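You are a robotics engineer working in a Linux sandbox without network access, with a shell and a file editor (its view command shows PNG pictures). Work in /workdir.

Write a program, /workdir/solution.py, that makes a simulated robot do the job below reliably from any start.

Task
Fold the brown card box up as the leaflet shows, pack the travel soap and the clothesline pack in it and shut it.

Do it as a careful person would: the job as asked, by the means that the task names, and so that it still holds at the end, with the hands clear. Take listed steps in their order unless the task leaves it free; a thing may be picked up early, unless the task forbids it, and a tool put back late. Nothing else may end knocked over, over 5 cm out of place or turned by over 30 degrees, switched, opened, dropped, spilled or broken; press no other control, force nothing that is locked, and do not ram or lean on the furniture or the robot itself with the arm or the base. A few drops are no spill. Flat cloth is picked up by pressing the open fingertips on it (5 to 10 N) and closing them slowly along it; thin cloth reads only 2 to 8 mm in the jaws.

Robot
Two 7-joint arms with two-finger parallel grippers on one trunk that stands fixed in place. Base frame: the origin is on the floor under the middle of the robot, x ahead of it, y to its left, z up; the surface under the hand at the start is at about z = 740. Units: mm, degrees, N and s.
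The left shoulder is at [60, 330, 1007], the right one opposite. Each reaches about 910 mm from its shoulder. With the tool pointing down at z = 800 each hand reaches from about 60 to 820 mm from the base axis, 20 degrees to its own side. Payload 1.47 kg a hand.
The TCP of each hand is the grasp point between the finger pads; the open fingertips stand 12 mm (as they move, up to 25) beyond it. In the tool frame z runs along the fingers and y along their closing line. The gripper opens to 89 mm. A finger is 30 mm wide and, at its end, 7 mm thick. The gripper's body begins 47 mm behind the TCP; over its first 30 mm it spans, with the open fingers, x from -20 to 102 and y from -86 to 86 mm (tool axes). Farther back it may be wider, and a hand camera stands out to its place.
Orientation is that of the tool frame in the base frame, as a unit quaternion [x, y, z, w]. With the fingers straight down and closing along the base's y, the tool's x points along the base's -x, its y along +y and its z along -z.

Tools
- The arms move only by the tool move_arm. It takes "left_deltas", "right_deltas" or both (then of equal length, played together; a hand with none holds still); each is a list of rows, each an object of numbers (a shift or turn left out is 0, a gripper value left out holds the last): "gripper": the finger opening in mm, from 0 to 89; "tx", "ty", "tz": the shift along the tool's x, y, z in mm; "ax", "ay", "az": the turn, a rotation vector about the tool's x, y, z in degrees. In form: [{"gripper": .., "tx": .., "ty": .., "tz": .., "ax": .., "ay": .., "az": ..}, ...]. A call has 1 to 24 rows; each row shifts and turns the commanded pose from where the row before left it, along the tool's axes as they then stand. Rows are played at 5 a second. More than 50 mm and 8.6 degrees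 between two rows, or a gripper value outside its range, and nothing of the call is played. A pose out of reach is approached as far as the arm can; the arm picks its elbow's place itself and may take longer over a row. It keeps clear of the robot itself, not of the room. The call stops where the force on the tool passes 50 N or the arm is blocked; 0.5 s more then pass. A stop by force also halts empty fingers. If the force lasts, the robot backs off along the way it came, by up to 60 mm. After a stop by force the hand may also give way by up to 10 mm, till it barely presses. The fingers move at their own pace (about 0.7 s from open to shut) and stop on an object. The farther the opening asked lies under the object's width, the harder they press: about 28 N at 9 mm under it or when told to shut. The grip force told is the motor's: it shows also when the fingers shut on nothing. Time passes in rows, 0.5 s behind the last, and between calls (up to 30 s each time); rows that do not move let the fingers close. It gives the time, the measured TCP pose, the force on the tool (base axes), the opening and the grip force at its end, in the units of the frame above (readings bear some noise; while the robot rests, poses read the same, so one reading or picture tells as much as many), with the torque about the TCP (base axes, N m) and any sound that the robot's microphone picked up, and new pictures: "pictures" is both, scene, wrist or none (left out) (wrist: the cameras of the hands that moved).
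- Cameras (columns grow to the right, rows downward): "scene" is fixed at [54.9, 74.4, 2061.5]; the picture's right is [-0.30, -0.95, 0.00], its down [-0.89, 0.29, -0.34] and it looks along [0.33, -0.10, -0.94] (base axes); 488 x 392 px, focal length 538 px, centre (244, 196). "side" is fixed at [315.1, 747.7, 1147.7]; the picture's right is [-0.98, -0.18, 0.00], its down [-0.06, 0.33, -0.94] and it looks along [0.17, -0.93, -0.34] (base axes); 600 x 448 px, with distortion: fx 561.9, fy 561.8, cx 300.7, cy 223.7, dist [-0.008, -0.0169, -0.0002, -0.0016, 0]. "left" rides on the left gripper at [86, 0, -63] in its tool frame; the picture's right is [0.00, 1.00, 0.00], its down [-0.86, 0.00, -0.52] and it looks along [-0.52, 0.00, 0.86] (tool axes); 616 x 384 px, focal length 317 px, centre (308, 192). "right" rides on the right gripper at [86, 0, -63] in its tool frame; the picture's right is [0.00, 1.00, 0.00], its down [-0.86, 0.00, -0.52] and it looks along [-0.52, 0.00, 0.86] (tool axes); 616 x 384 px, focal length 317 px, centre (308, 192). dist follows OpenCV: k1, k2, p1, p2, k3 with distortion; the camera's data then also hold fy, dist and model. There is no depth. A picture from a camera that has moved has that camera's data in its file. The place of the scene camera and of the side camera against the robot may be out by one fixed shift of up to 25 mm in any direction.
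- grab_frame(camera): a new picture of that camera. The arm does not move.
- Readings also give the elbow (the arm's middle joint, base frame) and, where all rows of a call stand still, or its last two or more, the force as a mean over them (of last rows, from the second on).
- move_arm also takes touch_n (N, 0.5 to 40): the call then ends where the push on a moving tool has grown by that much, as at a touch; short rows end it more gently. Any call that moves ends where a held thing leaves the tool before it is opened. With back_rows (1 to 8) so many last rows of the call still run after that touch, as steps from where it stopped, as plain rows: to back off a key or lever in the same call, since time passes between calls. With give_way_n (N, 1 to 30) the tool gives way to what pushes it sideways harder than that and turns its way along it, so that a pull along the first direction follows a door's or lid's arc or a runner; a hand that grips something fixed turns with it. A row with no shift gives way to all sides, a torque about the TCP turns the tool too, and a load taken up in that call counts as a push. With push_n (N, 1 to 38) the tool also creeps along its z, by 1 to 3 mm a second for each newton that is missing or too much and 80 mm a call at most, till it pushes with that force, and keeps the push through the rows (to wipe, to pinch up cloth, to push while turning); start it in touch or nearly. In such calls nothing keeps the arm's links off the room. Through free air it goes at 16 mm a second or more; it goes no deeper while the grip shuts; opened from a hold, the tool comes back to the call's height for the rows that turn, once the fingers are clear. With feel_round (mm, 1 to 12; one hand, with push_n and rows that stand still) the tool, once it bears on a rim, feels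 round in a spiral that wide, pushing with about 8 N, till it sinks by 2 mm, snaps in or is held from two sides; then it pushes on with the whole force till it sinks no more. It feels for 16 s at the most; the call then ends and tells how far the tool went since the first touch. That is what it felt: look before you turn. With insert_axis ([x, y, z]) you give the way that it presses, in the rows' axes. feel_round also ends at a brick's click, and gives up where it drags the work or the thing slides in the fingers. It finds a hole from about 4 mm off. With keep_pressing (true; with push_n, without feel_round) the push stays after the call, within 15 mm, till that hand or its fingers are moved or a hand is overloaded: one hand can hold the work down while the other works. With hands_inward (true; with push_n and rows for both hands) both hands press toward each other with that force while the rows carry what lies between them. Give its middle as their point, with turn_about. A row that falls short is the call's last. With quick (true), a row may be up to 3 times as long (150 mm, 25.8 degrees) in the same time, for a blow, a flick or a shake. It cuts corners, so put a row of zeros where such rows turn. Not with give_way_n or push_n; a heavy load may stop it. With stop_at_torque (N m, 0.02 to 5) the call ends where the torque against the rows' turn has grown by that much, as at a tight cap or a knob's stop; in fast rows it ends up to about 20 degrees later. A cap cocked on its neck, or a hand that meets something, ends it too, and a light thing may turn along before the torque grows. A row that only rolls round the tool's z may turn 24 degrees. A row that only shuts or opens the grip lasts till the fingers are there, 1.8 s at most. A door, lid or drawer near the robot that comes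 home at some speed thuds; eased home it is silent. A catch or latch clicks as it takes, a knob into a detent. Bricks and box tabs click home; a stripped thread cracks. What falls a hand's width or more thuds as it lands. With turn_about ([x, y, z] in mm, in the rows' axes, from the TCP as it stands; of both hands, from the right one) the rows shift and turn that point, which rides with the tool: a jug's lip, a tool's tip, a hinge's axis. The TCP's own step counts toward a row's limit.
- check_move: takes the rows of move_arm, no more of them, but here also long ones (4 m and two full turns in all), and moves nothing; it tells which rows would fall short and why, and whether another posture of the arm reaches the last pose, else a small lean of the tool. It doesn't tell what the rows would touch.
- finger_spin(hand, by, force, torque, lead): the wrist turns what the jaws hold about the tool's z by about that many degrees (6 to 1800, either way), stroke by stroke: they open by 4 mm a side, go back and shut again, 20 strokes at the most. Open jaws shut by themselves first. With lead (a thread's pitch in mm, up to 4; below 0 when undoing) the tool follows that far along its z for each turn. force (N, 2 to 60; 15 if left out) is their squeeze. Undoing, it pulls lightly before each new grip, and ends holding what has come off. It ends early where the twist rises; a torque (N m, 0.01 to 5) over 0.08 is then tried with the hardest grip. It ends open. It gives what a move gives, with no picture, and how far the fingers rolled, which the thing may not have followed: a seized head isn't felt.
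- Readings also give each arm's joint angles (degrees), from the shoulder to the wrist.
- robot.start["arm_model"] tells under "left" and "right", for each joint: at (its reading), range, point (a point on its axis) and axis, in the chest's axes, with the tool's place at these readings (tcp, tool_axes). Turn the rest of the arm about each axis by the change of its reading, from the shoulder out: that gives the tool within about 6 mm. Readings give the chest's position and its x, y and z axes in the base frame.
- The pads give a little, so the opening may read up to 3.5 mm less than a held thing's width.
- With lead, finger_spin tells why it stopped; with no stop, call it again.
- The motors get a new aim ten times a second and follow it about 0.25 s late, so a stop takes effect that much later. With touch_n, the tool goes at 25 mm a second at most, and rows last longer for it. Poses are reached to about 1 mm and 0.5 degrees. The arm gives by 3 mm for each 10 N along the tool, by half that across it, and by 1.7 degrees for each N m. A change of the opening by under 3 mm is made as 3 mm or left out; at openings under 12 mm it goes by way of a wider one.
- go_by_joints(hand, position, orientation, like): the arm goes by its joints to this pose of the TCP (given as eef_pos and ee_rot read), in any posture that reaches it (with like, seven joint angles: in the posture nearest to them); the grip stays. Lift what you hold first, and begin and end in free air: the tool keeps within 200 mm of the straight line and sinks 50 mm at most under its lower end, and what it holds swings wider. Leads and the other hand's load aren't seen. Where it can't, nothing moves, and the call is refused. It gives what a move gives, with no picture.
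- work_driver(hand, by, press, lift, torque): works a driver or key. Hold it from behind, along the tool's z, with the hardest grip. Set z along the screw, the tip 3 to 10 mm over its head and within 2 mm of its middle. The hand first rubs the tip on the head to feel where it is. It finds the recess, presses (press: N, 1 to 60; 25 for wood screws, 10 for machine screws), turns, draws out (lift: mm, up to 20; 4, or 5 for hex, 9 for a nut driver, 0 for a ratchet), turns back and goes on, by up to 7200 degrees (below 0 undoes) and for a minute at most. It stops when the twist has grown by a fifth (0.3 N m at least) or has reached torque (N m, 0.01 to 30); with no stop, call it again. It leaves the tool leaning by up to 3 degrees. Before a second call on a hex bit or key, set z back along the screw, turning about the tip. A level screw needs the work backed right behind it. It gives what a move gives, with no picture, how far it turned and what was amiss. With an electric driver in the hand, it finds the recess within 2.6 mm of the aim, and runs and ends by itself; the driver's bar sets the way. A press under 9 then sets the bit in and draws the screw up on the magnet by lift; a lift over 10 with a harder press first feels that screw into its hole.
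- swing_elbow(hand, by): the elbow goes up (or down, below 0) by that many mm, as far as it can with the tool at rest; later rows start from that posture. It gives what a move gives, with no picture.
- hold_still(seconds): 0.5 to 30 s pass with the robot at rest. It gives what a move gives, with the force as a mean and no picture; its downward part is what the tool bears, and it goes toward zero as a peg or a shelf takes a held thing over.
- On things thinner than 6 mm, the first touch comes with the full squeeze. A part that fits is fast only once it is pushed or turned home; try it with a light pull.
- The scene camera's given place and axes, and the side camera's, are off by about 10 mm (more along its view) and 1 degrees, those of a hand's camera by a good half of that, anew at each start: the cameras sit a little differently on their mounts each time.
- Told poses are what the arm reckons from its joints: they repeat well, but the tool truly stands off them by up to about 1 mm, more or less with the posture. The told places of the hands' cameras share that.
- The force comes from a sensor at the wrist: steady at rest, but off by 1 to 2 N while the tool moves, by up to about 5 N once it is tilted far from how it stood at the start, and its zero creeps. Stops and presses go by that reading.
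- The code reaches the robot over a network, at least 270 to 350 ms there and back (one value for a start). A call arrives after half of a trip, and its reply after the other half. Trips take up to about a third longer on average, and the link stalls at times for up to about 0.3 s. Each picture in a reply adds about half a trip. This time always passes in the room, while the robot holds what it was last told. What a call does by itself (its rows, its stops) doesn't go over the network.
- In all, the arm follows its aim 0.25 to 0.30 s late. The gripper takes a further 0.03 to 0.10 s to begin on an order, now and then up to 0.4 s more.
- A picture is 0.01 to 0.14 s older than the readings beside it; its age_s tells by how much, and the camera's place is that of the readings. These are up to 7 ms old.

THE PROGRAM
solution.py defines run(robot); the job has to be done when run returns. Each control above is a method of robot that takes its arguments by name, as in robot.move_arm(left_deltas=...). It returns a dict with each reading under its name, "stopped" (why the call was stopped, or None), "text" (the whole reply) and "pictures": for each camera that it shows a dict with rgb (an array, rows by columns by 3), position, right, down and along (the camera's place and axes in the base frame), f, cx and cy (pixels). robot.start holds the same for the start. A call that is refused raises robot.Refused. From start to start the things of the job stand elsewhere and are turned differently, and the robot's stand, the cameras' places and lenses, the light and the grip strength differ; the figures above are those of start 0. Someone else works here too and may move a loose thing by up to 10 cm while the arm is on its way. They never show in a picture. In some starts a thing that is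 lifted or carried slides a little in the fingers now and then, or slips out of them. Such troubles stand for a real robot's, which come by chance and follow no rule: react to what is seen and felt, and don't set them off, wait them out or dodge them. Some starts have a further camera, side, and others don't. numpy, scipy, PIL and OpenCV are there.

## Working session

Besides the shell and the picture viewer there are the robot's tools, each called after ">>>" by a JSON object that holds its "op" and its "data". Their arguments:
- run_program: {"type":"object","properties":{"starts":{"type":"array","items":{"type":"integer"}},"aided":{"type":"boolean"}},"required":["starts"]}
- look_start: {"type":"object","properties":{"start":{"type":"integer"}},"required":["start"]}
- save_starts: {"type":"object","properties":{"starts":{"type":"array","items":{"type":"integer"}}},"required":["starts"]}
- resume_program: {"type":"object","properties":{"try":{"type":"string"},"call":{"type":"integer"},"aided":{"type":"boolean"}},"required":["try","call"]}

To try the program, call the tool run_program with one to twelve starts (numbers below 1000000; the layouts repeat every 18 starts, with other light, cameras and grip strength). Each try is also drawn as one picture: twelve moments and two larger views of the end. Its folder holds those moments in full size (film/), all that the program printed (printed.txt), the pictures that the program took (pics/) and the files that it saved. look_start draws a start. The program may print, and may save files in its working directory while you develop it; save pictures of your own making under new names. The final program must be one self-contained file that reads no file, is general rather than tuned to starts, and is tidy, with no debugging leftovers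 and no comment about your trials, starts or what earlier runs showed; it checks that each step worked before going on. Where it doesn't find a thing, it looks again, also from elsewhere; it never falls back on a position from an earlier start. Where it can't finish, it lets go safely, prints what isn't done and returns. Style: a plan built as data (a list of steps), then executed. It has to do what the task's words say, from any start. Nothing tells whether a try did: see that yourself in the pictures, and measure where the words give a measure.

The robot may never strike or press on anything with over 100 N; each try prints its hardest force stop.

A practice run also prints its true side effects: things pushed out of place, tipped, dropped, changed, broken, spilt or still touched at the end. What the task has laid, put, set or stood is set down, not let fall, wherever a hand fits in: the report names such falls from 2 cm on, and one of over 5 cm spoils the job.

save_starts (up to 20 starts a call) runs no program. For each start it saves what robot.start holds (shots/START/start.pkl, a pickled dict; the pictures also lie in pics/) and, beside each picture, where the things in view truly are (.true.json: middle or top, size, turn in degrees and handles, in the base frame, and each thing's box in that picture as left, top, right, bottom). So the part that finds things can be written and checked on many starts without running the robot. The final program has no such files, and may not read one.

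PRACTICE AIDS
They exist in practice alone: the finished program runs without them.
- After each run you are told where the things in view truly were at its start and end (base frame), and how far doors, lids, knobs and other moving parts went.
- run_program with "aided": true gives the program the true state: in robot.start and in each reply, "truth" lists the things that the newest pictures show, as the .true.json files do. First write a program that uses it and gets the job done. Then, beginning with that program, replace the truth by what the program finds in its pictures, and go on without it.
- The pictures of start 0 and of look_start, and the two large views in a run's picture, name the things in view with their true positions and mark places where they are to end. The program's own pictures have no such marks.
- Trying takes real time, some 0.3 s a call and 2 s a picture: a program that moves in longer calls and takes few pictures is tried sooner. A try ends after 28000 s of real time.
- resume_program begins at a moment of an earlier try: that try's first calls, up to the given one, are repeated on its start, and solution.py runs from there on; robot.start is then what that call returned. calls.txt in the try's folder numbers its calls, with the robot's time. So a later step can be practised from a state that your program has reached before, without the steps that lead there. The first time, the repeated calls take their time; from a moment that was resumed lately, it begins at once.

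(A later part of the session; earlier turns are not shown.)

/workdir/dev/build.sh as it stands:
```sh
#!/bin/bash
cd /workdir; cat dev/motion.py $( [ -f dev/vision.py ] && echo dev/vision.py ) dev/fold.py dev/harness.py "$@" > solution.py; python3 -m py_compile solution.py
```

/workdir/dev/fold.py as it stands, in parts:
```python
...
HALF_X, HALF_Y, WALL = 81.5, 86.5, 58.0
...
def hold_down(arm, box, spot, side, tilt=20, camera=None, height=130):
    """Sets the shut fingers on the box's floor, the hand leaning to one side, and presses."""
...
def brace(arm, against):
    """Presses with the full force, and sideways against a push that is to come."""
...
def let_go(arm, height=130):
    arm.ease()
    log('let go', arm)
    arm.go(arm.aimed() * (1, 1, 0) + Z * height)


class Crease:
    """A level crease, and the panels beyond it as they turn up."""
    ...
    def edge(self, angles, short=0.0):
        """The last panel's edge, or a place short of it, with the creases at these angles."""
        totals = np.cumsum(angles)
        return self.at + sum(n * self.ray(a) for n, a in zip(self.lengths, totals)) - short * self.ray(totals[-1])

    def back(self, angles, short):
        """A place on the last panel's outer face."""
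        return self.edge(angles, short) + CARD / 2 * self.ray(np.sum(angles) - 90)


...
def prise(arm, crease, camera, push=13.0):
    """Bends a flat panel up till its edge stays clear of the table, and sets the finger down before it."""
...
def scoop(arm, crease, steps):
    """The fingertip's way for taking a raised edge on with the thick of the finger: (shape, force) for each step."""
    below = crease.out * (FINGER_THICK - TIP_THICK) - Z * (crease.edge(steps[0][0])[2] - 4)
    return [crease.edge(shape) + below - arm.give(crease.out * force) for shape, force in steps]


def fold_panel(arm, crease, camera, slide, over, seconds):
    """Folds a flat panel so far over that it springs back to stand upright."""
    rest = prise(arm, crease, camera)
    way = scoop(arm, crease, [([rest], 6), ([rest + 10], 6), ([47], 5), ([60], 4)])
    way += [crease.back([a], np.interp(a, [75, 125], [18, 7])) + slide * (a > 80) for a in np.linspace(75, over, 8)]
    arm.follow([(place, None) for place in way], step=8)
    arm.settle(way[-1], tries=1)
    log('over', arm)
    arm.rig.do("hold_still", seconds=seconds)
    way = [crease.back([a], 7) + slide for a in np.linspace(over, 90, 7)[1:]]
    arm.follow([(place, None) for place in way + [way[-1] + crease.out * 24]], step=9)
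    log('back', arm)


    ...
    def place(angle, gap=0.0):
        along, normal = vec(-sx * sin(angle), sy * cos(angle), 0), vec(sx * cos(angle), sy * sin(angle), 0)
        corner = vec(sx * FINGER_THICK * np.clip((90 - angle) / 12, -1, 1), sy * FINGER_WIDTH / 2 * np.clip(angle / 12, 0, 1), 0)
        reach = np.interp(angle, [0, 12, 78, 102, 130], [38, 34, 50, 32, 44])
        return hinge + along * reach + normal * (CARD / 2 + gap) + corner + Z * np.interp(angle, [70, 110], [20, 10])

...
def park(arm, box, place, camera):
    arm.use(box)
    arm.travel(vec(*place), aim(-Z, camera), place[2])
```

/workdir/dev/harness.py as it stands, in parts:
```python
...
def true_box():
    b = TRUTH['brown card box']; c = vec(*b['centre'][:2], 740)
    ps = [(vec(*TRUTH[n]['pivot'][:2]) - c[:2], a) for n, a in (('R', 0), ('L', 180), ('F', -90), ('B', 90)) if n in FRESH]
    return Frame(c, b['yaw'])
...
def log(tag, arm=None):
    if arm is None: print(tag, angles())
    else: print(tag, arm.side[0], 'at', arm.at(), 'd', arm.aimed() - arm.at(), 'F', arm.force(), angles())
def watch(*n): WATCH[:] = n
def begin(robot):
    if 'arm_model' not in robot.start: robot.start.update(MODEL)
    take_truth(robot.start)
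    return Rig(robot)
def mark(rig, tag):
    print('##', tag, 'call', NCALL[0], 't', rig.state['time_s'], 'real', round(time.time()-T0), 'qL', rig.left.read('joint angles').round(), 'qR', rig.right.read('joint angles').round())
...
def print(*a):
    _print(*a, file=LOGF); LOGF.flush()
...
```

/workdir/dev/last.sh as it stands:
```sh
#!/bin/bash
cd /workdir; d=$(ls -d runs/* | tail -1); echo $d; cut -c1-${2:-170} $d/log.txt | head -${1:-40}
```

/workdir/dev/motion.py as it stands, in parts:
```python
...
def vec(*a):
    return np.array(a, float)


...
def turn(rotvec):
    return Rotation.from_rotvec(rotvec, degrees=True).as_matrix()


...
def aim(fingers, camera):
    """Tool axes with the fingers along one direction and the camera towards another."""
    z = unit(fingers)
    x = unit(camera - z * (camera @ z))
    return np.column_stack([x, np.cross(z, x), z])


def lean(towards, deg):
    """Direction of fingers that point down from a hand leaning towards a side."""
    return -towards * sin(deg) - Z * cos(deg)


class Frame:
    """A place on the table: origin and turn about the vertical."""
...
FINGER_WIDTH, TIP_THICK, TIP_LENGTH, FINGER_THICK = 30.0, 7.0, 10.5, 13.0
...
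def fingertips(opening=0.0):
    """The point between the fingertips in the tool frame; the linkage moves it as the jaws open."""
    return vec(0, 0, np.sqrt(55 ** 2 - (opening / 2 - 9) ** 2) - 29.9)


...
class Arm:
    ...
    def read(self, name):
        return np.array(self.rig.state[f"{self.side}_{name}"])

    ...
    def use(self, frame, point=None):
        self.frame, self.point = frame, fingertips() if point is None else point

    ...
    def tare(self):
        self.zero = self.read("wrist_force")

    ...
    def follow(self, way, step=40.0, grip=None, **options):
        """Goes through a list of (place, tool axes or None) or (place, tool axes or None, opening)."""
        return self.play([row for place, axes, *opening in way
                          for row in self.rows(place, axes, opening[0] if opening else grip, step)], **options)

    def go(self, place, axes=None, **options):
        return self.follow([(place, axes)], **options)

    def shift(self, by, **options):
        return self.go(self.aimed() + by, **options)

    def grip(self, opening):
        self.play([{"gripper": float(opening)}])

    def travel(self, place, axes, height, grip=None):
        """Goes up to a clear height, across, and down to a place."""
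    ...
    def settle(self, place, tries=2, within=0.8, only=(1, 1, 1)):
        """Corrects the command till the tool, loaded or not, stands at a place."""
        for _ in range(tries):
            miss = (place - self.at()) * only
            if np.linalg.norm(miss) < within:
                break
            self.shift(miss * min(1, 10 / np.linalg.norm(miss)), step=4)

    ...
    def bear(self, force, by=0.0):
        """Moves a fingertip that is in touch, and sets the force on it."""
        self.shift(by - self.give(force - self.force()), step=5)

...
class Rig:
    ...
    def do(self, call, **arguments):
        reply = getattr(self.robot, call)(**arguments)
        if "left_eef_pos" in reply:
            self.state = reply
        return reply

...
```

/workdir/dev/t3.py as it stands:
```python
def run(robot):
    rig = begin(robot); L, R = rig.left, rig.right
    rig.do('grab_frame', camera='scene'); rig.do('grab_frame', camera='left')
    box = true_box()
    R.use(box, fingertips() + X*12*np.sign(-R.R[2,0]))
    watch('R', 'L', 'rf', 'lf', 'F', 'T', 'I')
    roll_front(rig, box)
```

View /workdir/shots/10/pics/000_right.png

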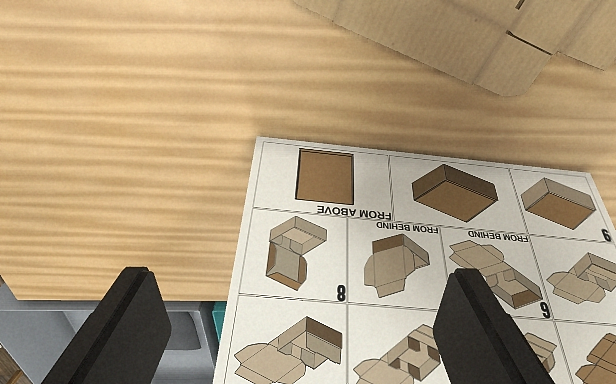

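View /workdir/runs/027_start16/film.png

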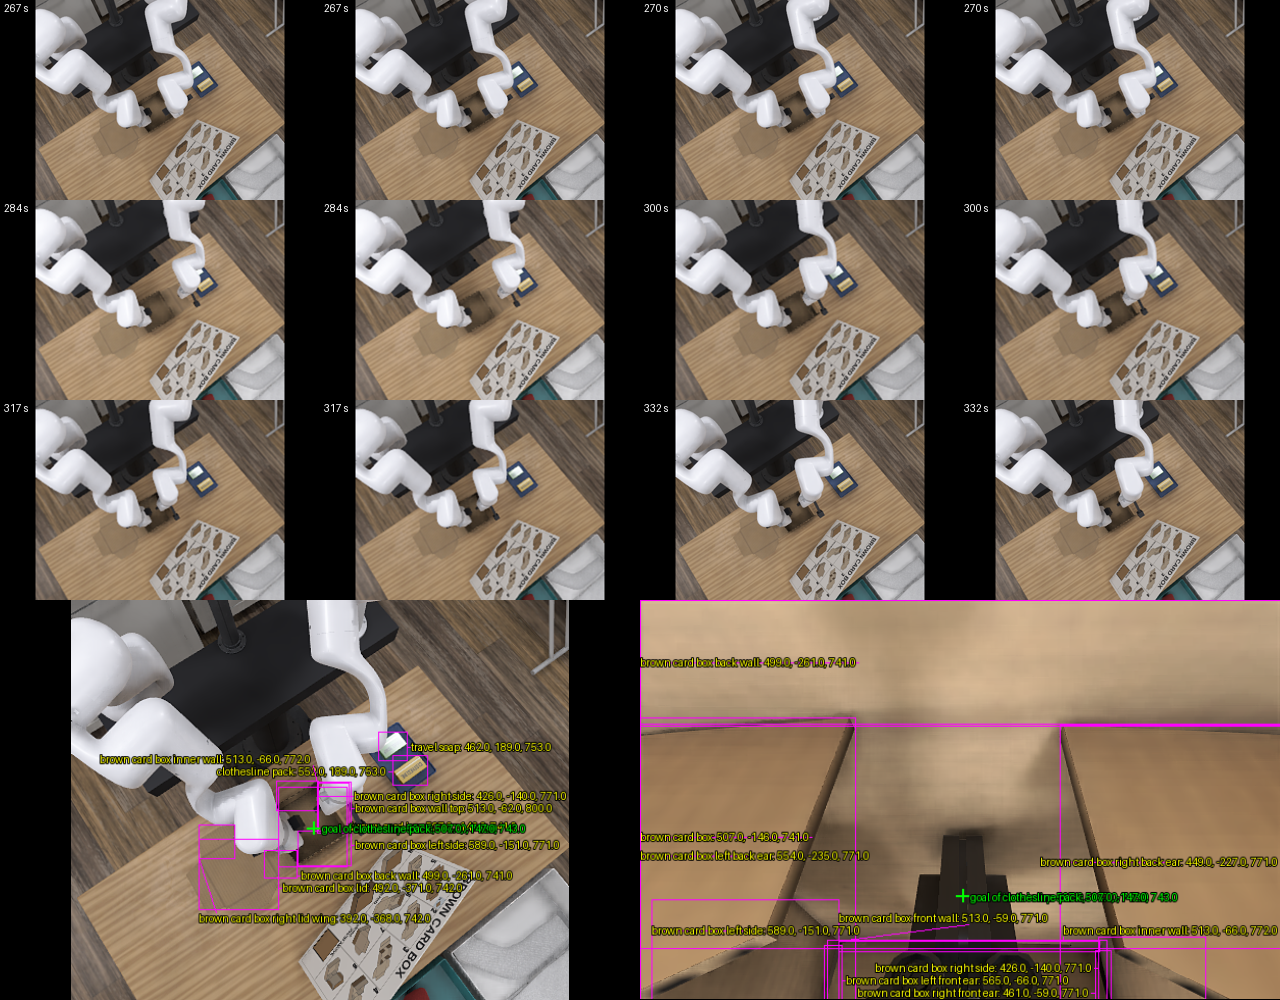

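```bash
cd /workdir && python3 -c "
from PIL import Image
import glob
fs=sorted(glob.glob('runs/003_start10/pics/*_right.png'))
im=Image.new('RGB',(616*3,384*3))
for i,f in enumerate(fs): im.paste(Image.open(f),(616*(i%3),384*(i//3)))
im.save('view/a.png')
"; cat shots/16/pics/000_scene.true.json | python3 -c "
import json,sys
d=json.load(sys.stdin)
for t in (d if isinstance(d,list) else d.get('things',d)): print(json.dumps(t)[:420])
"
```

```text
{"name": "brown card box", "centre": [521.0, -115.0, 741.0], "size": [163.0, 173.0, 3.0], "yaw": 157.0, "tilt": 0, "foot_top_z": [740.0, 743.0], "box": [209, 185, 279, 252]}
{"name": "travel soap", "centre": [462.0, 189.0, 753.0], "size": [80.0, 50.0, 17.0], "yaw": -91.0, "tilt": 0, "foot_top_z": [745.0, 762.0], "box": [298, 129, 329, 157]}
{"name": "brown card box inside", "top": [520.0, -117.0, 743.0], "size": [136.0, 136.0], "yaw": 157.0}
{"name": "clothesline pack", "centre": [552.0, 189.0, 753.0], "size": [90.0, 45.0, 17.0], "yaw": -91.0, "tilt": 0, "foot_top_z": [745.0, 762.0], "box": [315, 152, 349, 181]}
{"name": "brown card box right side", "centre": [419.0, -71.0, 741.0], "moves": "turns", "axis": [0.4, 0.92, 0.0], "pivot": [446.0, -83.0, 741.0], "now": -0.0, "shut_open": [90.0, 0.0], "box": [207, 167, 265, 197]}
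{"name": "brown card box right back ear", "centre": [375.0, -175.0, 741.0], "handles": [[369.0, -197.0, 741.0]], "moves": "turns", "axis": [-0.92, 0.4, 0.0], "pivot": [386.0, -147.0, 741.0], "now": 0.0, "shut_open": [90.0, 0.0], "box": [188, 187, 209, 200]}
{"name": "brown card box back wall", "centre": [475.0, -222.0, 741.0], "moves": "turns", "axis": [-0.92, 0.4, 0.0], "pivot": [486.0, -195.0, 741.0], "now": -0.0, "shut_open": [90.0, 0.0], "box": [189, 197, 220, 257]}
{"name": "blue goods tray", "centre": [507.0, 189.0, 746.0], "size": [130.0, 190.0, 12.0], "yaw": -91.0, "tilt": 0, "foot_top_z": [740.0, 752.0], "box": [287, 120, 358, 192]}
{"name": "brown card box right front ear", "centre": [464.0, 32.0, 741.0], "handles": [[477.0, 51.0, 741.0]], "moves": "turns", "axis": [0.92, -0.4, 0.0], "pivot": [452.0, 5.0, 741.0], "now": -0.0, "shut_open": [90.0, 0.0], "box": [261, 165, 284, 184]}
{"name": "brown card box front wall", "centre": [567.0, -9.0, 741.0], "moves": "turns", "axis": [0.92, -0.4, 0.0], "pivot": [555.0, -36.0, 741.0], "now": -0.0, "shut_open": [90.0, 0.0], "box": [266, 180, 299, 239]}
{"name": "brown card box left side", "centre": [622.0, -159.0, 741.0], "moves": "turns", "axis": [-0.4, -0.92, 0.0], "pivot": [596.0, -148.0, 741.0], "now": -0.0, "shut_open": [90.0, 0.0], "box": [221, 239, 283, 272]}
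{"name": "brown card box right lid wing", "centre": [338.0, -286.0, 741.0], "handles": [[315.0, -292.0, 741.0]], "moves": "turns", "axis": [0.4, 0.92, 0.0], "pivot": [360.0, -292.0, 741.0], "now": 0.0, "shut_open": [90.0, 0.0], "box": [136, 191, 187, 214]}
{"name": "brown card box left back ear", "centre": [577.0, -263.0, 741.0], "handles": [[558.0, -279.0, 741.0]], "moves": "turns", "axis": [-0.92, 0.4, 0.0], "pivot": [590.0, -236.0, 741.0], "now": 0.0, "shut_open": [90.0, 0.0], "box": [201, 253, 225, 275]}
{"name": "brown card box lid", "centre": [431.0, -323.0, 741.0], "moves": "turns", "axis": [-0.92, 0.4, 0.0], "pivot": [463.0, -248.0, 741.0], "now": 0.0, "shut_open": [90.0, 0.0], "box": [134, 203, 199, 268]}
{"name": "brown card box inner wall", "centre": [593.0, 50.0, 741.0], "handles": [[601.0, 69.0, 741.0]], "moves": "turns", "axis": [0.92, -0.4, 0.0], "pivot": [581.0, 23.0, 741.0], "now": -0.0, "shut_open": [90.0, 0.0], "box": [287, 178, 319, 233]}
{"name": "brown card box wall top", "centre": [580.0, 21.0, 741.0], "moves": "turns", "axis": [0.92, -0.4, 0.0], "pivot": [578.0, 17.0, 741.0], "now": -0.0, "shut_open": [90.0, 0.0], "box": [285, 181, 300, 233]}
```

View /workdir/view/a.png

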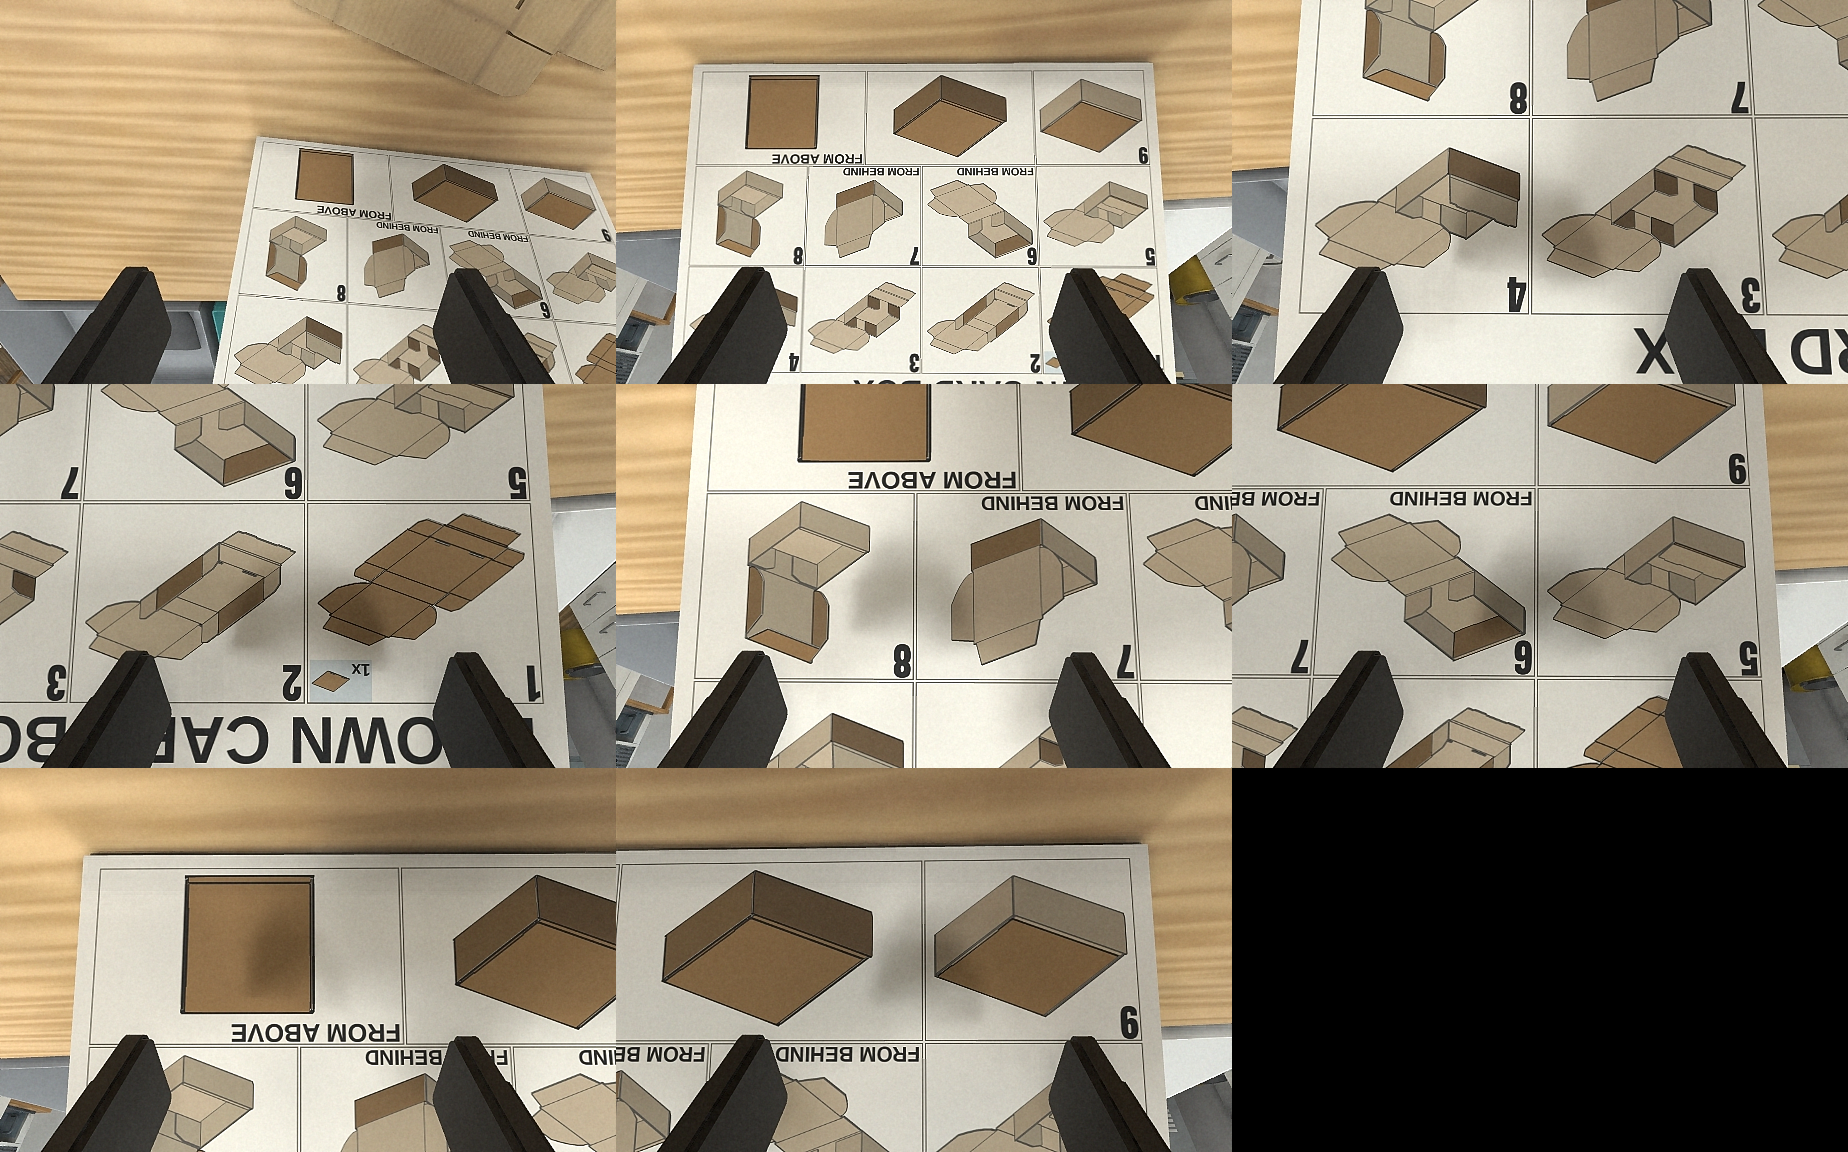

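```bash
cd /workdir && python3 -c "
from PIL import Image
a=Image.open('runs/003_start10/pics/010_right.png').rotate(180).crop((100,80,520,290)).resize((1260,630),Image.LANCZOS)
b=Image.open('runs/003_start10/pics/017_right.png').rotate(180).crop((90,195,590,375)).resize((1260,454),Image.LANCZOS)
im=Image.new('RGB',(1260,1084)); im.paste(a,(0,0)); im.paste(b,(0,630)); im.save('view/a.png')
"
```

```text
(no output)
```

View /workdir/view/a.png

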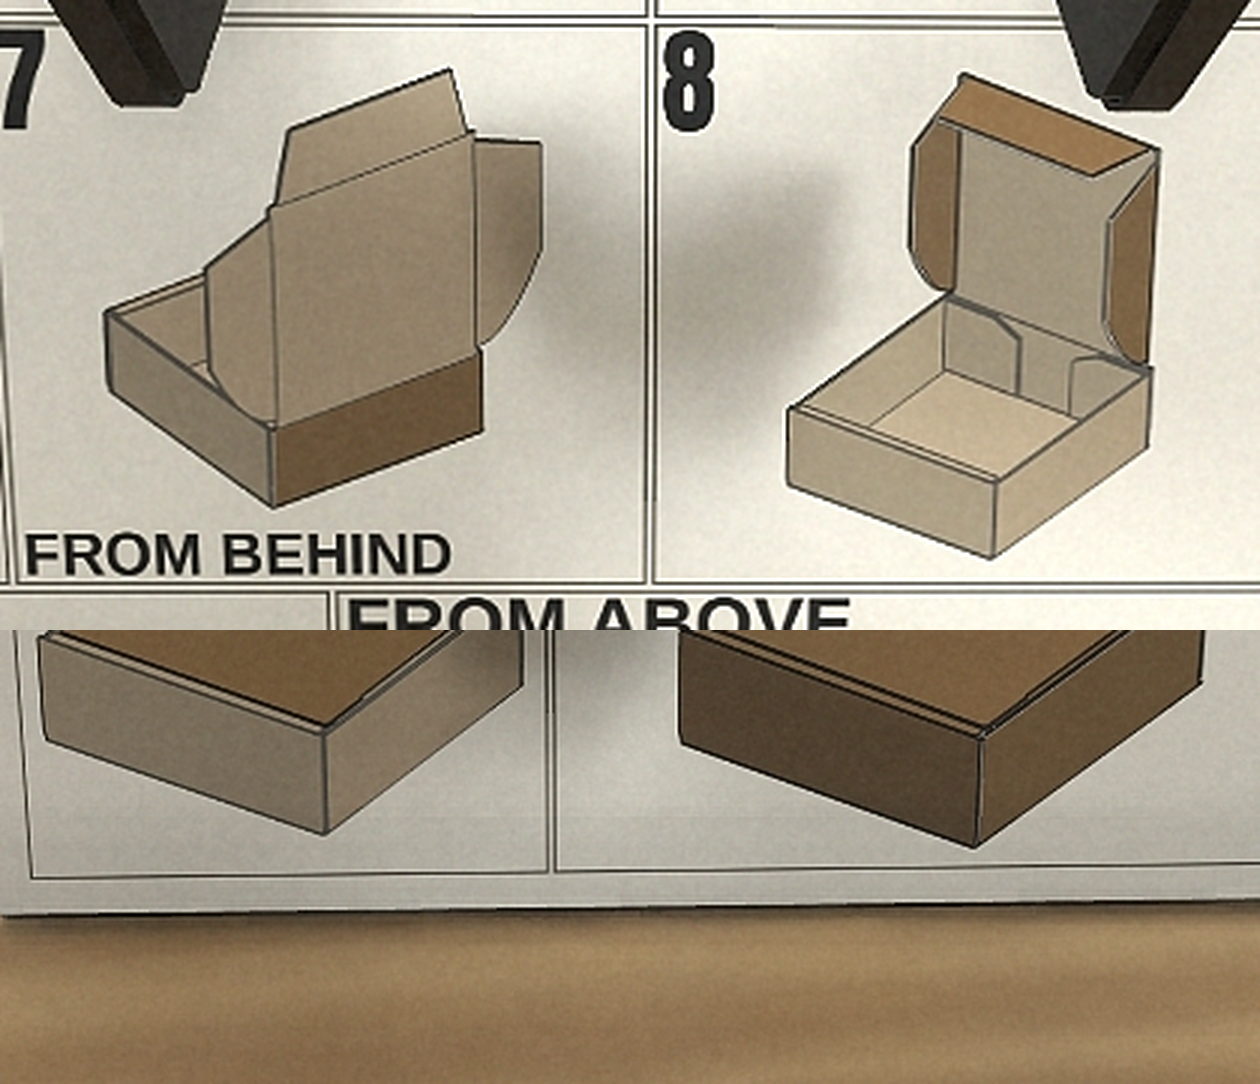

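```bash
cd /workdir && python3 - <<'E'
s=open('dev/fold.py').read()
s=s.replace('''def fold_panel(arm, crease, camera, slide, over, seconds):
    """Folds a flat panel so far over that it springs back to stand upright."""
    rest = prise(arm, crease, camera)
    way = scoop(arm, crease, [([rest], 6), ([rest + 10], 6), ([47], 5), ([60], 4)])
    way += [crease.back([a], np.interp(a, [75, 125], [18, 7])) + slide * (a > 80) for a in np.linspace(75, over, 8)]
    arm.follow([(place, None) for place in way], step=8)
    arm.settle(way[-1], tries=1)
''','''def fold_panel(arm, crease, camera, slide, over, seconds, tilt=0):
    """Folds a flat panel so far over that it springs back to stand upright."""
    rest = prise(arm, crease, camera)
    way = [(place, None) for place in scoop(arm, crease, [([rest], 6), ([rest + 10], 6), ([47], 5), ([60], 4)])]
    way += [(crease.back([a], np.interp(a, [75, 125], [18, 7])) + slide * (a > 80),
             aim(lean(crease.out, np.interp(a, [80, 110], [0, tilt])), camera)) for a in np.linspace(75, over, 8)]
    arm.follow(way, step=8)
    arm.settle(way[-1][0], tries=1)
''')
s+='''

def press_roll(arm, box):
    arm.use(box)
    arm.travel(vec(0, -81, 75), aim(-Z, -X), 100, grip=0)
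    arm.tare()
    arm.go(vec(0, -81, 63), step=4)
    for force in (6, 12, 18, 25):
        arm.bear(Z * force)
        log('press', arm)
    arm.go(vec(0, -81, 85), step=6)
    log('pressed', arm)


def pull(arm, box, goal):
    """Takes the box by its front wall and slides it to another place."""
    arm.use(box)
    arm.travel(vec(0, -83, 75), aim(-Z, -X), 85, grip=34)
    arm.go(vec(0, -83, 40), step=8)
    arm.grip(2)
    arm.tare()
    arm.use(goal)
    arm.go(vec(0, -83, 40), aim(-Z, -X), step=10)
    log('pulled', arm)
    arm.grip(34)
    arm.go(vec(0, -83, 100), step=10)


WING_X, WING, FLAP_Y, FLAP = 77.0, 49.5, 307.8, 48.2


def fold_wing(rig, box, sx):
    brace(rig.left, X * sx * 5)
    rig.right.use(box)
    fold_panel(rig.right, Crease((sx * WING_X, 233), X * sx, WING), Y, Y * 48, 160, 5, 15)


def fold_flap(rig, box):
    brace(rig.left, Y * 5)
    rig.right.use(box)
    fold_panel(rig.right, Crease((0, FLAP_Y), Y, FLAP), -X, 0, 112, 1, 15)
'''
open('dev/fold.py','w').write(s)
open('dev/t4.py','w').write('''def run(robot):
    rig = begin(robot); L, R = rig.left, rig.right
    rig.do('grab_frame', camera='scene'); rig.do('grab_frame', camera='left')
    box = true_box()
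    R.use(box, fingertips() + X*12*np.sign(-R.R[2,0]))
    watch('R', 'L', 'rf', 'lf', 'F', 'T', 'I')
    press_roll(L, box); mark(rig, 'pressed')
    let_go(R); park(R, box, (60, 300, 200), Y)
    rig.do('grab_frame', camera='scene'); box = true_box()
    goal = Frame((470, 189 - 200, 740), 180)
    pull(L, box, goal); mark(rig, 'pulled')
    rig.do('grab_frame', camera='scene'); box = true_box()
    watch('F', 'T', 'I', 'B', 'D', 'rw', 'lw', 'fl')
    hold_down(L, box, (0, 225), -Y, 20); mark(rig, 'held')
    fold_wing(rig, box, 1); mark(rig, 'wing1')
    fold_wing(rig, true_box(), -1); mark(rig, 'wing2')
    fold_flap(rig, true_box()); mark(rig, 'flap')
    R.shift(Z * 100)
    let_go(L); park(L, box, (0, -100, 200), -X)
    rig.do('grab_frame', camera='scene'); log('end'); mark(rig, 'end')
''')
E
dev/build.sh dev/t4.py
```

```text
(no output)
```

>>> {"op": "resume_program", "data": {"try": "027_start16", "call": 142, "aided": true}}

```text
start 16: the program ran to its end; ended at 513 s after 96 calls; force stops 0; side effects: none; picture: runs/028_start16/film.png
truly, at the start (base frame, mm): brown card box middle [521.0, -115.0, 741.0], turned 157.0 degrees; travel soap middle [462.0, 189.0, 753.0], turned -91.0 degrees; brown card box inside top [520.0, -117.0, 743.0], turned 157.0 degrees; clothesline pack middle [552.0, 189.0, 753.0], turned -91.0 degrees; brown card box right side middle [419.0, -71.0, 741.0], turned to -0.0 degrees (shut 90.0, open 0.0); brown card box right back ear middle [375.0, -175.0, 741.0], turned to 0.0 degrees (shut 90.0, open 0.0); brown card box back wall middle [475.0, -222.0, 741.0], turned to -0.0 degrees (shut 90.0, open 0.0); blue goods tray middle [507.0, 189.0, 746.0], turned -91.0 degrees; brown card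 box right front ear middle [464.0, 32.0, 741.0], turned to -0.0 degrees (shut 90.0, open 0.0); brown card box front wall middle [567.0, -9.0, 741.0], turned to -0.0 degrees (shut 90.0, open 0.0); brown card box left side middle [622.0, -159.0, 741.0], turned to -0.0 degrees (shut 90.0, open 0.0); brown card box right lid wing middle [338.0, -286.0, 741.0], turned to 0.0 degrees (shut 90.0, open 0.0); brown card box left back ear middle [577.0, -263.0, 741.0], turned to 0.0 degrees (shut 90.0, open 0.0); brown card box lid middle [431.0, -323.0, 741.0], turned to 0.0 degrees (shut 90.0, open 0.0); brown card box inner wall middle [593.0, 50.0, 741.0], turned to -0.0 degrees (shut 90.0, open 0.0); brown card box wall top middle [580.0, 21.0, 741.0], turned to -0.0 degrees (shut 90.0, open 0.0)
truly, at the end (base frame, mm): brown card box middle [470.0, -12.0, 742.0], turned 180.0 degrees; travel soap middle [462.0, 189.0, 753.0], turned -91.0 degrees; brown card box inside top [470.0, -14.0, 743.0], turned 180.0 degrees; clothesline pack middle [552.0, 189.0, 753.0], turned -91.0 degrees; brown card box lid flap middle [470.0, -331.0, 763.0], turned to 61.6 degrees (shut 90.0, open 0.0); brown card box wall top middle [471.0, 71.0, 800.0], turned to 84.7 degrees (shut 90.0, open 0.0); brown card box inner wall middle [471.0, 67.0, 771.0], turned to 94.5 degrees (shut 90.0, open 0.0); brown card box front wall middle [471.0, 75.0, 771.0], turned to 89.5 degrees (shut 90.0, open 0.0); brown card box left lid wing middle [545.0, -242.0, 764.0], turned to 94.3 degrees (shut 90.0, open 0.0); brown card box right lid wing middle [394.0, -242.0, 764.0], turned to 92.9 degrees (shut 90.0, open 0.0); brown card box right front ear middle [418.0, 71.0, 771.0], turned to 89.6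 degrees (shut 90.0, open 0.0); brown card box left front ear middle [523.0, 71.0, 771.0], turned to 89.6 degrees (shut 90.0, open 0.0); brown card box lid middle [470.0, -238.0, 741.0], turned to 0.0 degrees (shut 90.0, open 0.0); brown card box right side middle [388.0, -12.0, 771.0], turned to 89.3 degrees (shut 90.0, open 0.0); brown card box left side middle [552.0, -12.0, 771.0], turned to 89.4 degrees (shut 90.0, open 0.0); blue goods tray middle [507.0, 189.0, 746.0], turned -91.0 degrees
truly, parts that move: brown card box right side turns from 90 (shut) to 0 (open) degrees: -0 at the start, -0 to 90 on the way, 89.3 at the end; brown card box right back ear turns from 90 (shut) to 0 (open) degrees: 0 at the start, 0 to 86.1 on the way, 85.9 at the end; brown card box back wall turns from 90 (shut) to 0 (open) degrees: -0 at the start, -0.1 to -0 on the way, -0 at the end; brown card box right front ear turns from 90 (shut) to 0 (open) degrees: -0 at the start, -0 to 90.1 on the way, 89.6 at the end; brown card box front wall turns from 90 (shut) to 0 (open) degrees: -0 at the start, -0 to 90.4 on the way, 89.5 at the end; brown card box left side turns from 90 (shut) to 0 (open) degrees: -0 at the start, -0 to 90.2 on the way, 89.4 at the end; brown card box right lid wing turns from 90 (shut) to 0 (open) degrees: 0 at the start, 0 to 158.2 on the way, 92.9 at the end; brown card box left back ear turns from 90 (shut) to 0 (open) degrees: 0 at the start, 0 to 84.3 on the way, 84.1 at the end
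```

```bash
cd /workdir && dev/last.sh 90 190 | grep -v '^arc'
```

```text
runs/028_start16
press l at [  0.2 -80.8  62.5] d [ 0.8 -1.  -2.5] F [-0.7  1.2  2.6] R=89 L=89 rf=90 lf=90 F=90 T=79 I=100 box 507,-145,176
   >> heard: click, click
press l at [  0.2 -80.8  62.1] d [ 2.6 -2.  -6.6] F [-0.1  0.4  8.3] R=89 L=89 rf=90 lf=90 F=90 T=81 I=99 box 507,-145,176
press l at [  0.3 -80.9  62. ] d [  4.7  -3.5 -11.4] F [-2.3  1.8 14.4] R=89 L=89 rf=90 lf=90 F=90 T=81 I=99 box 507,-145,176
press l at [  0.1 -80.8  61.4] d [  6.   -4.3 -15.4] F [-2.1  1.4 19.3] R=89 L=89 rf=90 lf=90 F=90 T=85 I=95 box 507,-145,176
pressed l at [ -0.1 -80.7  85.1] d [ 0.1 -0.3 -0.1] F [ 0.2  0.2 -0.1] R=89 L=89 rf=90 lf=90 F=90 T=85 I=94 box 507,-145,176
## pressed call 10 t 343.8 real 178 qL [ 64.  35. -28.  92.  19.  57.  26.] qR [  6.  18.   9. 134.  38.  26.  75.]
let go r at [10.  40.4 19.3] d [0. 0. 0.] F [ 0.1 -0.1  0. ] R=89 L=89 rf=90 lf=90 F=90 T=85 I=94 box 500,-146,176
pulled l at [  0.1 -82.6  40.4] d [-0.1 -0.4 -0.4] F [ 0.7  0.  -0.1] R=89 L=89 rf=90 lf=90 F=90 T=85 I=95 box 469,-12,180
## pulled call 23 t 368.2 real 218 qL [ 67.  12. -36. 122.  10.  48.  25.] qR [ -9. -17.  -7. 134.  -2.  62.  79.]
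brace l at [ -2.4 225.9   3.9] d [0. 0. 0.] F [ 1.7 -0.6 31.4] F=90 T=85 I=94 B=-0 D=0 rw=0 lw=0 fl=0 box 470,-13,180
## held call 30 t 381.2 real 241 qL [ 70.  53. -25.  81.  50.  40. 110.] qR [ -9. -17.  -7. 134.  -2.  62.  79.]
brace l at [ -2.5 225.7   3.7] d [0. 0. 0.] F [-2.1  1.1 33.2] F=90 T=85 I=94 B=-0 D=0 rw=0 lw=0 fl=0 box 470,-13,180
brace l at [ -2.5 225.7   3.7] d [0. 0. 0.] F [-4.   1.4 32.9] F=90 T=85 I=94 B=-0 D=0 rw=0 lw=0 fl=0 box 470,-13,180
over r at [ 37.7 281.4  18.1] d [-0.1 -0.4 -0.6] F [2.1 0.1 2.4] F=90 T=85 I=94 B=-0 D=0 rw=158 lw=0 fl=0 box 470,-13,180
back r at [103.3 281.4  44.5] d [-0.8 -0.4 -0.5] F [ 0.1  0.  -0.1] F=90 T=85 I=94 B=-0 D=0 rw=93 lw=0 fl=0 box 470,-13,180
## wing1 call 49 t 422.3 real 333 qL [ 70.  52. -25.  82.  51.  39. 110.] qR [ -1. -22.  13. 176.   7.  12.  94.]
brace l at [ -2.4 225.7   3.7] d [0. 0. 0.] F [ 2.5 -2.8 34.7] F=90 T=85 I=94 B=-0 D=0 rw=93 lw=0 fl=0 box 470,-13,180
brace l at [ -2.4 225.6   3.7] d [0. 0. 0.] F [ 2.9 -1.8 34.7] F=90 T=85 I=94 B=-0 D=0 rw=93 lw=0 fl=0 box 470,-13,180
over r at [-37.8 281.   17.4] d [ 0.9 -0.8 -1.7] F [-1.   1.5  2.5] F=90 T=85 I=94 B=-0 D=0 rw=93 lw=160 fl=0 box 470,-13,180
back r at [-103.2  281.5   45. ] d [ 0.7 -0.5 -1. ] F [0.2 0.2 0.2] F~90 T=85 I=94 B=-0 D=0 rw=93 lw=94 fl=0 box 470,-13,180
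## wing2 call 70 t 465.6 real 427 qL [ 70.  53. -25.  81.  50.  40. 110.] qR [-5. 34. 10. 96. -5. 65. 97.]
brace l at [ -2.8 225.4   3.7] d [0. 0. 0.] F [ 1.8 -3.  33.7] F~90 T=85 I=94 B=-0 D=0 rw=93 lw=94 fl=0 box 470,-13,180
over r at [ -0.3 294.6  38. ] d [ 1.3 -0.6 -0.4] F [-1.3  1.8  0.2] F=90 T=85 I=94 B=-0 D=0 rw=93 lw=94 fl=111 box 471,-13,180
back r at [ -0.1 333.5  42.6] d [ 0.1 -0.2  0.1] F [-0.1  0.1 -0.3] F=90 T=85 I=94 B=-0 D=0 rw=93 lw=94 fl=62 box 471,-13,180
## flap call 89 t 499.7 real 501 qL [ 70.  53. -25.  81.  50.  40. 110.] qR [-26.   8.  16. 138.  20.  38. -26.]
let go l at [ -1.7 224.8   9.1] d [0. 0. 0.] F [-0.3 -0.1 -0.1] F=90 T=85 I=94 B=-0 D=0 rw=93 lw=94 fl=62 box 470,-12,180
end F=90 T=85 I=94 B~-0 D=0 rw=93 lw=94 fl=62 box 470,-12,180
## end call 96 t 511.8 real 520 qL [ 64.   2. -33. 116.   1.  63.  30.] qR [-26.  -4.  15. 133.  19.  56. -22.]
```

```bash
cd /workdir
python3 - <<'E'
s=open('dev/fold.py').read()
a=s.index('def pull(arm, box, goal):'); b=s.index('WING_X, WING')
s=s[:a]+'''GRIP = vec(0, -83, 40)
BACK, LID = 58.3, 163.0


def take_wall(arm, box):
    arm.use(box)
    arm.travel(GRIP + Z * 35, aim(-Z, -X), 95, grip=34)
    arm.go(GRIP, step=8)
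    arm.grip(2)
    arm.tare()


def leave_wall(arm):
    arm.grip(34)
    arm.shift(Z * 60, step=10)


def raise_back(rig, box):
    """Tips the box by its front wall to get a finger under the lid, and swings the back wall up."""
    left, right = rig.left, rig.right
    crease, pivot, tip = Crease((0, HALF_Y), Y, 245), vec(0, -HALF_Y, 0), turn(X * 10)
    right.use(box, fingertips() + X * FINGER_WIDTH / 2)
    right.travel(vec(0, 385, 30), aim(lean(Y, 55), -Y), 120, grip=0)
    left.go(pivot + tip @ (GRIP - pivot), tip @ aim(-Z, -X), step=4)
    log('tipped', left); rig.do('grab_frame', camera='right'); log('tipped')
    right.tare()
    right.go(vec(0, 335, 30), step=10)
    left.go(GRIP, aim(-Z, -X), step=4)
    log('under', right)
    for a in (20, 40, 60, 80, 100):
        right.follow([(crease.back([b], 0), None) for b in (a - 10, a)], step=20)
        log(f'raise {a}', right)
    right.follow([(crease.back([a], 0), None) for a in np.linspace(100, 40, 7)], step=30)
    right.go(vec(0, 330, 150))
    log('raised', right)


def lay_lid(arm, box):
    crease = Crease((0, HALF_Y), Y, 140)
    arm.use(box, fingertips() - X * FINGER_WIDTH / 2)
    arm.travel(crease.edge([65]), aim(-Z, -Y), 250)
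    arm.tare()
    for a in (40, 20, 0):
        arm.follow([(crease.edge([b]) + Z * 1.5, None) for b in (a + 10, a)], step=10)
        log(f'lay {a}', arm)
    arm.follow([(crease.edge([a]) + Z * 1.5, None) for a in (10, 20, 30, 40, 50)], step=15)
    log('laid', arm)


'''+s[b:]
open('dev/fold.py','w').write(s)
open('dev/t5.py','w').write('''def run(robot):
    rig = begin(robot); L, R = rig.left, rig.right
    rig.do('grab_frame', camera='scene'); rig.do('grab_frame', camera='left')
    box = true_box()
    watch('F', 'T', 'I', 'rb', 'lb', 'B', 'D', 'fl')
    take_wall(L, box)
    raise_back(rig, box); mark(rig, 'raised')
    lay_lid(R, box); mark(rig, 'laid')
    park(R, box, (60, 380, 200), Y)
    leave_wall(L)
    rig.do('grab_frame', camera='scene'); box = true_box(); log('left')
    watch('F', 'T', 'I', 'B', 'D', 'rw', 'lw', 'fl')
    hold_down(L, box, (0, 225), -Y, 20, height=160); rig.do('grab_frame', camera='scene'); log('held'); mark(rig, 'held')
''')
E
dev/build.sh dev/t5.py
```

```text
(no output)
```

>>> {"op": "resume_program", "data": {"try": "028_start16", "call": 165, "aided": true}}

```text
start 16: the program ran to its end; ended at 445 s after 40 calls; force stops 0; side effects: kit box lid is still touched; picture: runs/029_start16/film.png
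truly, at the start (base frame, mm): brown card box middle [521.0, -115.0, 741.0], turned 157.0 degrees; travel soap middle [462.0, 189.0, 753.0], turned -91.0 degrees; brown card box inside top [520.0, -117.0, 743.0], turned 157.0 degrees; clothesline pack middle [552.0, 189.0, 753.0], turned -91.0 degrees; brown card box right side middle [419.0, -71.0, 741.0], turned to -0.0 degrees (shut 90.0, open 0.0); brown card box right back ear middle [375.0, -175.0, 741.0], turned to 0.0 degrees (shut 90.0, open 0.0); brown card box back wall middle [475.0, -222.0, 741.0], turned to -0.0 degrees (shut 90.0, open 0.0); blue goods tray middle [507.0, 189.0, 746.0], turned -91.0 degrees; brown card box right front ear middle [464.0, 32.0, 741.0], turned to -0.0 degrees (shut 90.0, open 0.0); brown card box front wall middle [567.0, -9.0, 741.0], turned to -0.0 degrees (shut 90.0, open 0.0); brown card box left side middle [622.0, -159.0, 741.0], turned to -0.0 degrees (shut 90.0, open 0.0); brown card box right lid wing middle [338.0, -286.0, 741.0], turned to 0.0 degrees (shut 90.0, open 0.0); brown card box left back ear middle [577.0, -263.0, 741.0], turned to 0.0 degrees (shut 90.0, open 0.0); brown card box lid middle [431.0, -323.0, 741.0], turned to 0.0 degrees (shut 90.0, open 0.0); brown card box inner wall middle [593.0, 50.0, 741.0], turned to -0.0 degrees (shut 90.0, open 0.0); brown card box wall top middle [580.0, 21.0, 741.0], turned to -0.0 degrees (shut 90.0, open 0.0)
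truly, at the end (base frame, mm): brown card box middle [471.0, -13.0, 743.0], turned -180.0 degrees; travel soap middle [462.0, 189.0, 753.0], turned -91.0 degrees; brown card box inside top [471.0, -15.0, 744.0], turned -180.0 degrees; clothesline pack middle [552.0, 189.0, 753.0], turned -91.0 degrees; brown card box lid middle [472.0, -240.0, 741.0], turned to 0.0 degrees (shut 90.0, open 0.0); brown card box right lid wing middle [373.0, -244.0, 741.0], turned to 0.1 degrees (shut 90.0, open 0.0); brown card box left lid wing middle [572.0, -243.0, 741.0], turned to 0.0 degrees (shut 90.0, open 0.0); brown card box lid flap middle [473.0, -345.0, 742.0], turned to 1.3 degrees (shut 90.0, open 0.0); brown card box back wall middle [472.0, -129.0, 741.0], turned to 0.8 degrees (shut 90.0, open 0.0); brown card box right back ear middle [419.0, -99.0, 771.0], turned to 86.1 degrees (shut 90.0, open 0.0); brown card box left back ear middle [524.0, -100.0, 771.0], turned to 84.3 degrees (shut 90.0, open 0.0); brown card box right side middle [389.0, -14.0, 772.0], turned to 89.3 degrees (shut 90.0, open 0.0); brown card box left side middle [553.0, -13.0, 772.0], turned to 89.4 degrees (shut 90.0, open 0.0); brown card box inner wall middle [471.0, 66.0, 774.0], turned to 94.8 degrees (shut 90.0, open 0.0); brown card box wall top middle [471.0, 69.0, 802.0], turned to 84.4 degrees (shut 90.0, open 0.0); brown card box front wall middle [471.0, 73.0, 773.0], turned to 89.5 degrees (shut 90.0, open 0.0)
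truly, parts that move: brown card box right side turns from 90 (shut) to 0 (open) degrees: -0 at the start, -0 to 89.3 on the way, 89.3 at the end; brown card box right back ear turns from 90 (shut) to 0 (open) degrees: 0 at the start, 0 to 86.1 on the way, 86.1 at the end; brown card box back wall turns from 90 (shut) to 0 (open) degrees: -0 at the start, -2.8 to 90.4 on the way, 0.8 at the end; brown card box right front ear turns from 90 (shut) to 0 (open) degrees: -0 at the start, -0 to 89.6 on the way, 89.6 at the end; brown card box front wall turns from 90 (shut) to 0 (open) degrees: -0 at the start, -0 to 90.4 on the way, 89.5 at the end; brown card box left side turns from 90 (shut) to 0 (open) degrees: -0 at the start, -0 to 89.5 on the way, 89.4 at the end; brown card box right lid wing turns from 90 (shut) to 0 (open) degrees: 0 at the start, 0 to 0.1 on the way, 0.1 at the end; brown card box left back ear turns from 90 (shut) to 0 (open) degrees: 0 at the start, 0 to 88.2 on the way, 84.3 at the end
```

```bash
cd /workdir && dev/last.sh 90 190 | grep -v '^arc'; sed -n '160,168p' runs/028_start16/calls.txt | cut -c1-120; wc -l runs/028_start16/calls.txt
```

```text
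runs/029_start16
tipped l at [ -0.3 -89.   40.3] d [ 0.3 -1.  -0.3] F [0.1 0.  0.3] F=90 T=85 I=95 rb=86 lb=84 B~0 D=-1 fl=0 box 470,-11,-180 tilt 9
tipped F=90 T=85 I=95 rb=86 lb=84 B=-3 D=-1 fl=0 box 470,-11,-180 tilt 9
under r at [  1.5 335.9  30. ] d [-1.5 -0.9  0. ] F [0.1 0.  0.1] F=90 T=85 I=95 rb=86 lb~84 B~-3 D=5 fl=1 box 471,-12,-180
raise 20 r at [  1.3 318.5  83.2] d [-1.3 -1.3  0.7] F [ 0.1 -0.2 -0.7] F=90 T=85 I=95 rb=86 lb~84 B~-3 D=10 fl=2 box 471,-13,-180 tilt 1
raise 40 r at [  1.  275.7 157.2] d [-1.  -0.6  0.7] F [-0.   0.6 -0.4] F=90 T=85 I=95 rb=86 lb~84 B~-3 D=14 fl=3 box 471,-13,-180 tilt 2
raise 60 r at [  0.3 211.3 212.1] d [-0.3 -1.   0.8] F [ 0.3  0.5 -0.4] F=90 T=85 I=95 rb~86 lb=86 B~-3 D=13 fl=3 box 471,-13,-180 tilt 2
raise 80 r at [ -0.5 130.9 241.7] d [ 0.5 -0.4  0.8] F [-0.   0.2 -0.2] F=90 T=85 I=95 rb~86 lb=88 B~-3 D=12 fl=3 box 471,-13,-180 tilt 1
raise 100 r at [ -0.7  46.2 242.3] d [ 0.7 -0.8  0.8] F [0.2 0.4 0. ] F=90 T=85 I=96 rb~86 lb~88 B=90 D=11 fl=3 box 471,-13,-180 tilt 1
raised r at [  0.6 331.4 149.7] d [-0.6 -1.4  0.3] F [ 0.2 -0.4  0.1] F=90 T=85 I=96 rb=86 lb=84 B~90 D=-0 fl=1 box 471,-12,-180
## raised call 19 t 402.2 real 149 qL [ 63.  20. -31. 124.  16.  39.  21.] qR [ -13.   16.  -18.  121.   49.   86. -145.]
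lay 40 r at [  1.3 192.9  92.1] d [-1.3  0.8  0.9] F [-0.1  0.2 -0.2] F=90 T=85 I=96 rb=86 lb~84 B=30 D=-1 fl=1 box 470,-12,-180
lay 20 r at [  1.4 216.9  49.5] d [-1.4  1.1  1.3] F [-0.4  0.1  0. ] F=90 T=85 I=96 rb=86 lb~84 B=20 D=-2 fl=1 box 470,-12,-180
lay 0 r at [  0.8 225.1   3. ] d [-0.8  1.4  0. ] F [1.5 0.4 4.9] F=90 T=85 I=96 rb=86 lb~84 B=0 D=0 fl=1 box 470,-12,-180
laid r at [  1.  175.2 109.6] d [-1.   1.3  0.6] F [-0.   0.1 -0.2] F=90 T=85 I=96 rb=86 lb=84 B=1 D=-1 fl~1 box 470,-12,-180
## laid call 26 t 417.3 real 187 qL [ 63.  20. -31. 124.  16.  39.  21.] qR [  5.   1.  16. 132.   0.  47. -69.]
left F=90 T=84 I=95 rb=86 lb=84 B=1 D~-1 fl=1 box 470,-12,-180
brace l at [ -0.6 227.9   4. ] d [0. 0. 0.] F [ 3.6 -2.8 32.9] F=90 T=84 I=95 B=1 D=0 rw=0 lw=0 fl=1 box 471,-13,-180 tilt 1
brace l at [ -0.5 227.8   3.8] d [0. 0. 0.] F [-0.2  1.9 33.1] F=90 T=84 I=95 B=1 D=0 rw=0 lw=0 fl=1 box 471,-13,-180 tilt 1
held F=90 T=84 I=95 B=1 D=0 rw=0 lw=0 fl=1 box 471,-13,-180 tilt 1
## held call 40 t 444.5 real 240 qL [ 70.  52. -24.  82.  51.  39. 109.] qR [-26. -23.  15. 139.   6.  63.  75.]
160 357.5 s move_arm
161 359.4 s move_arm
162 360.9 s move_arm
163 364.6 s move_arm
164 366.1 s move_arm
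165 368.2 s move_arm
166 368.5 s grab_frame
167 369.8 s move_arm
168 373.2 s move_arm
238 runs/028_start16/calls.txt
```

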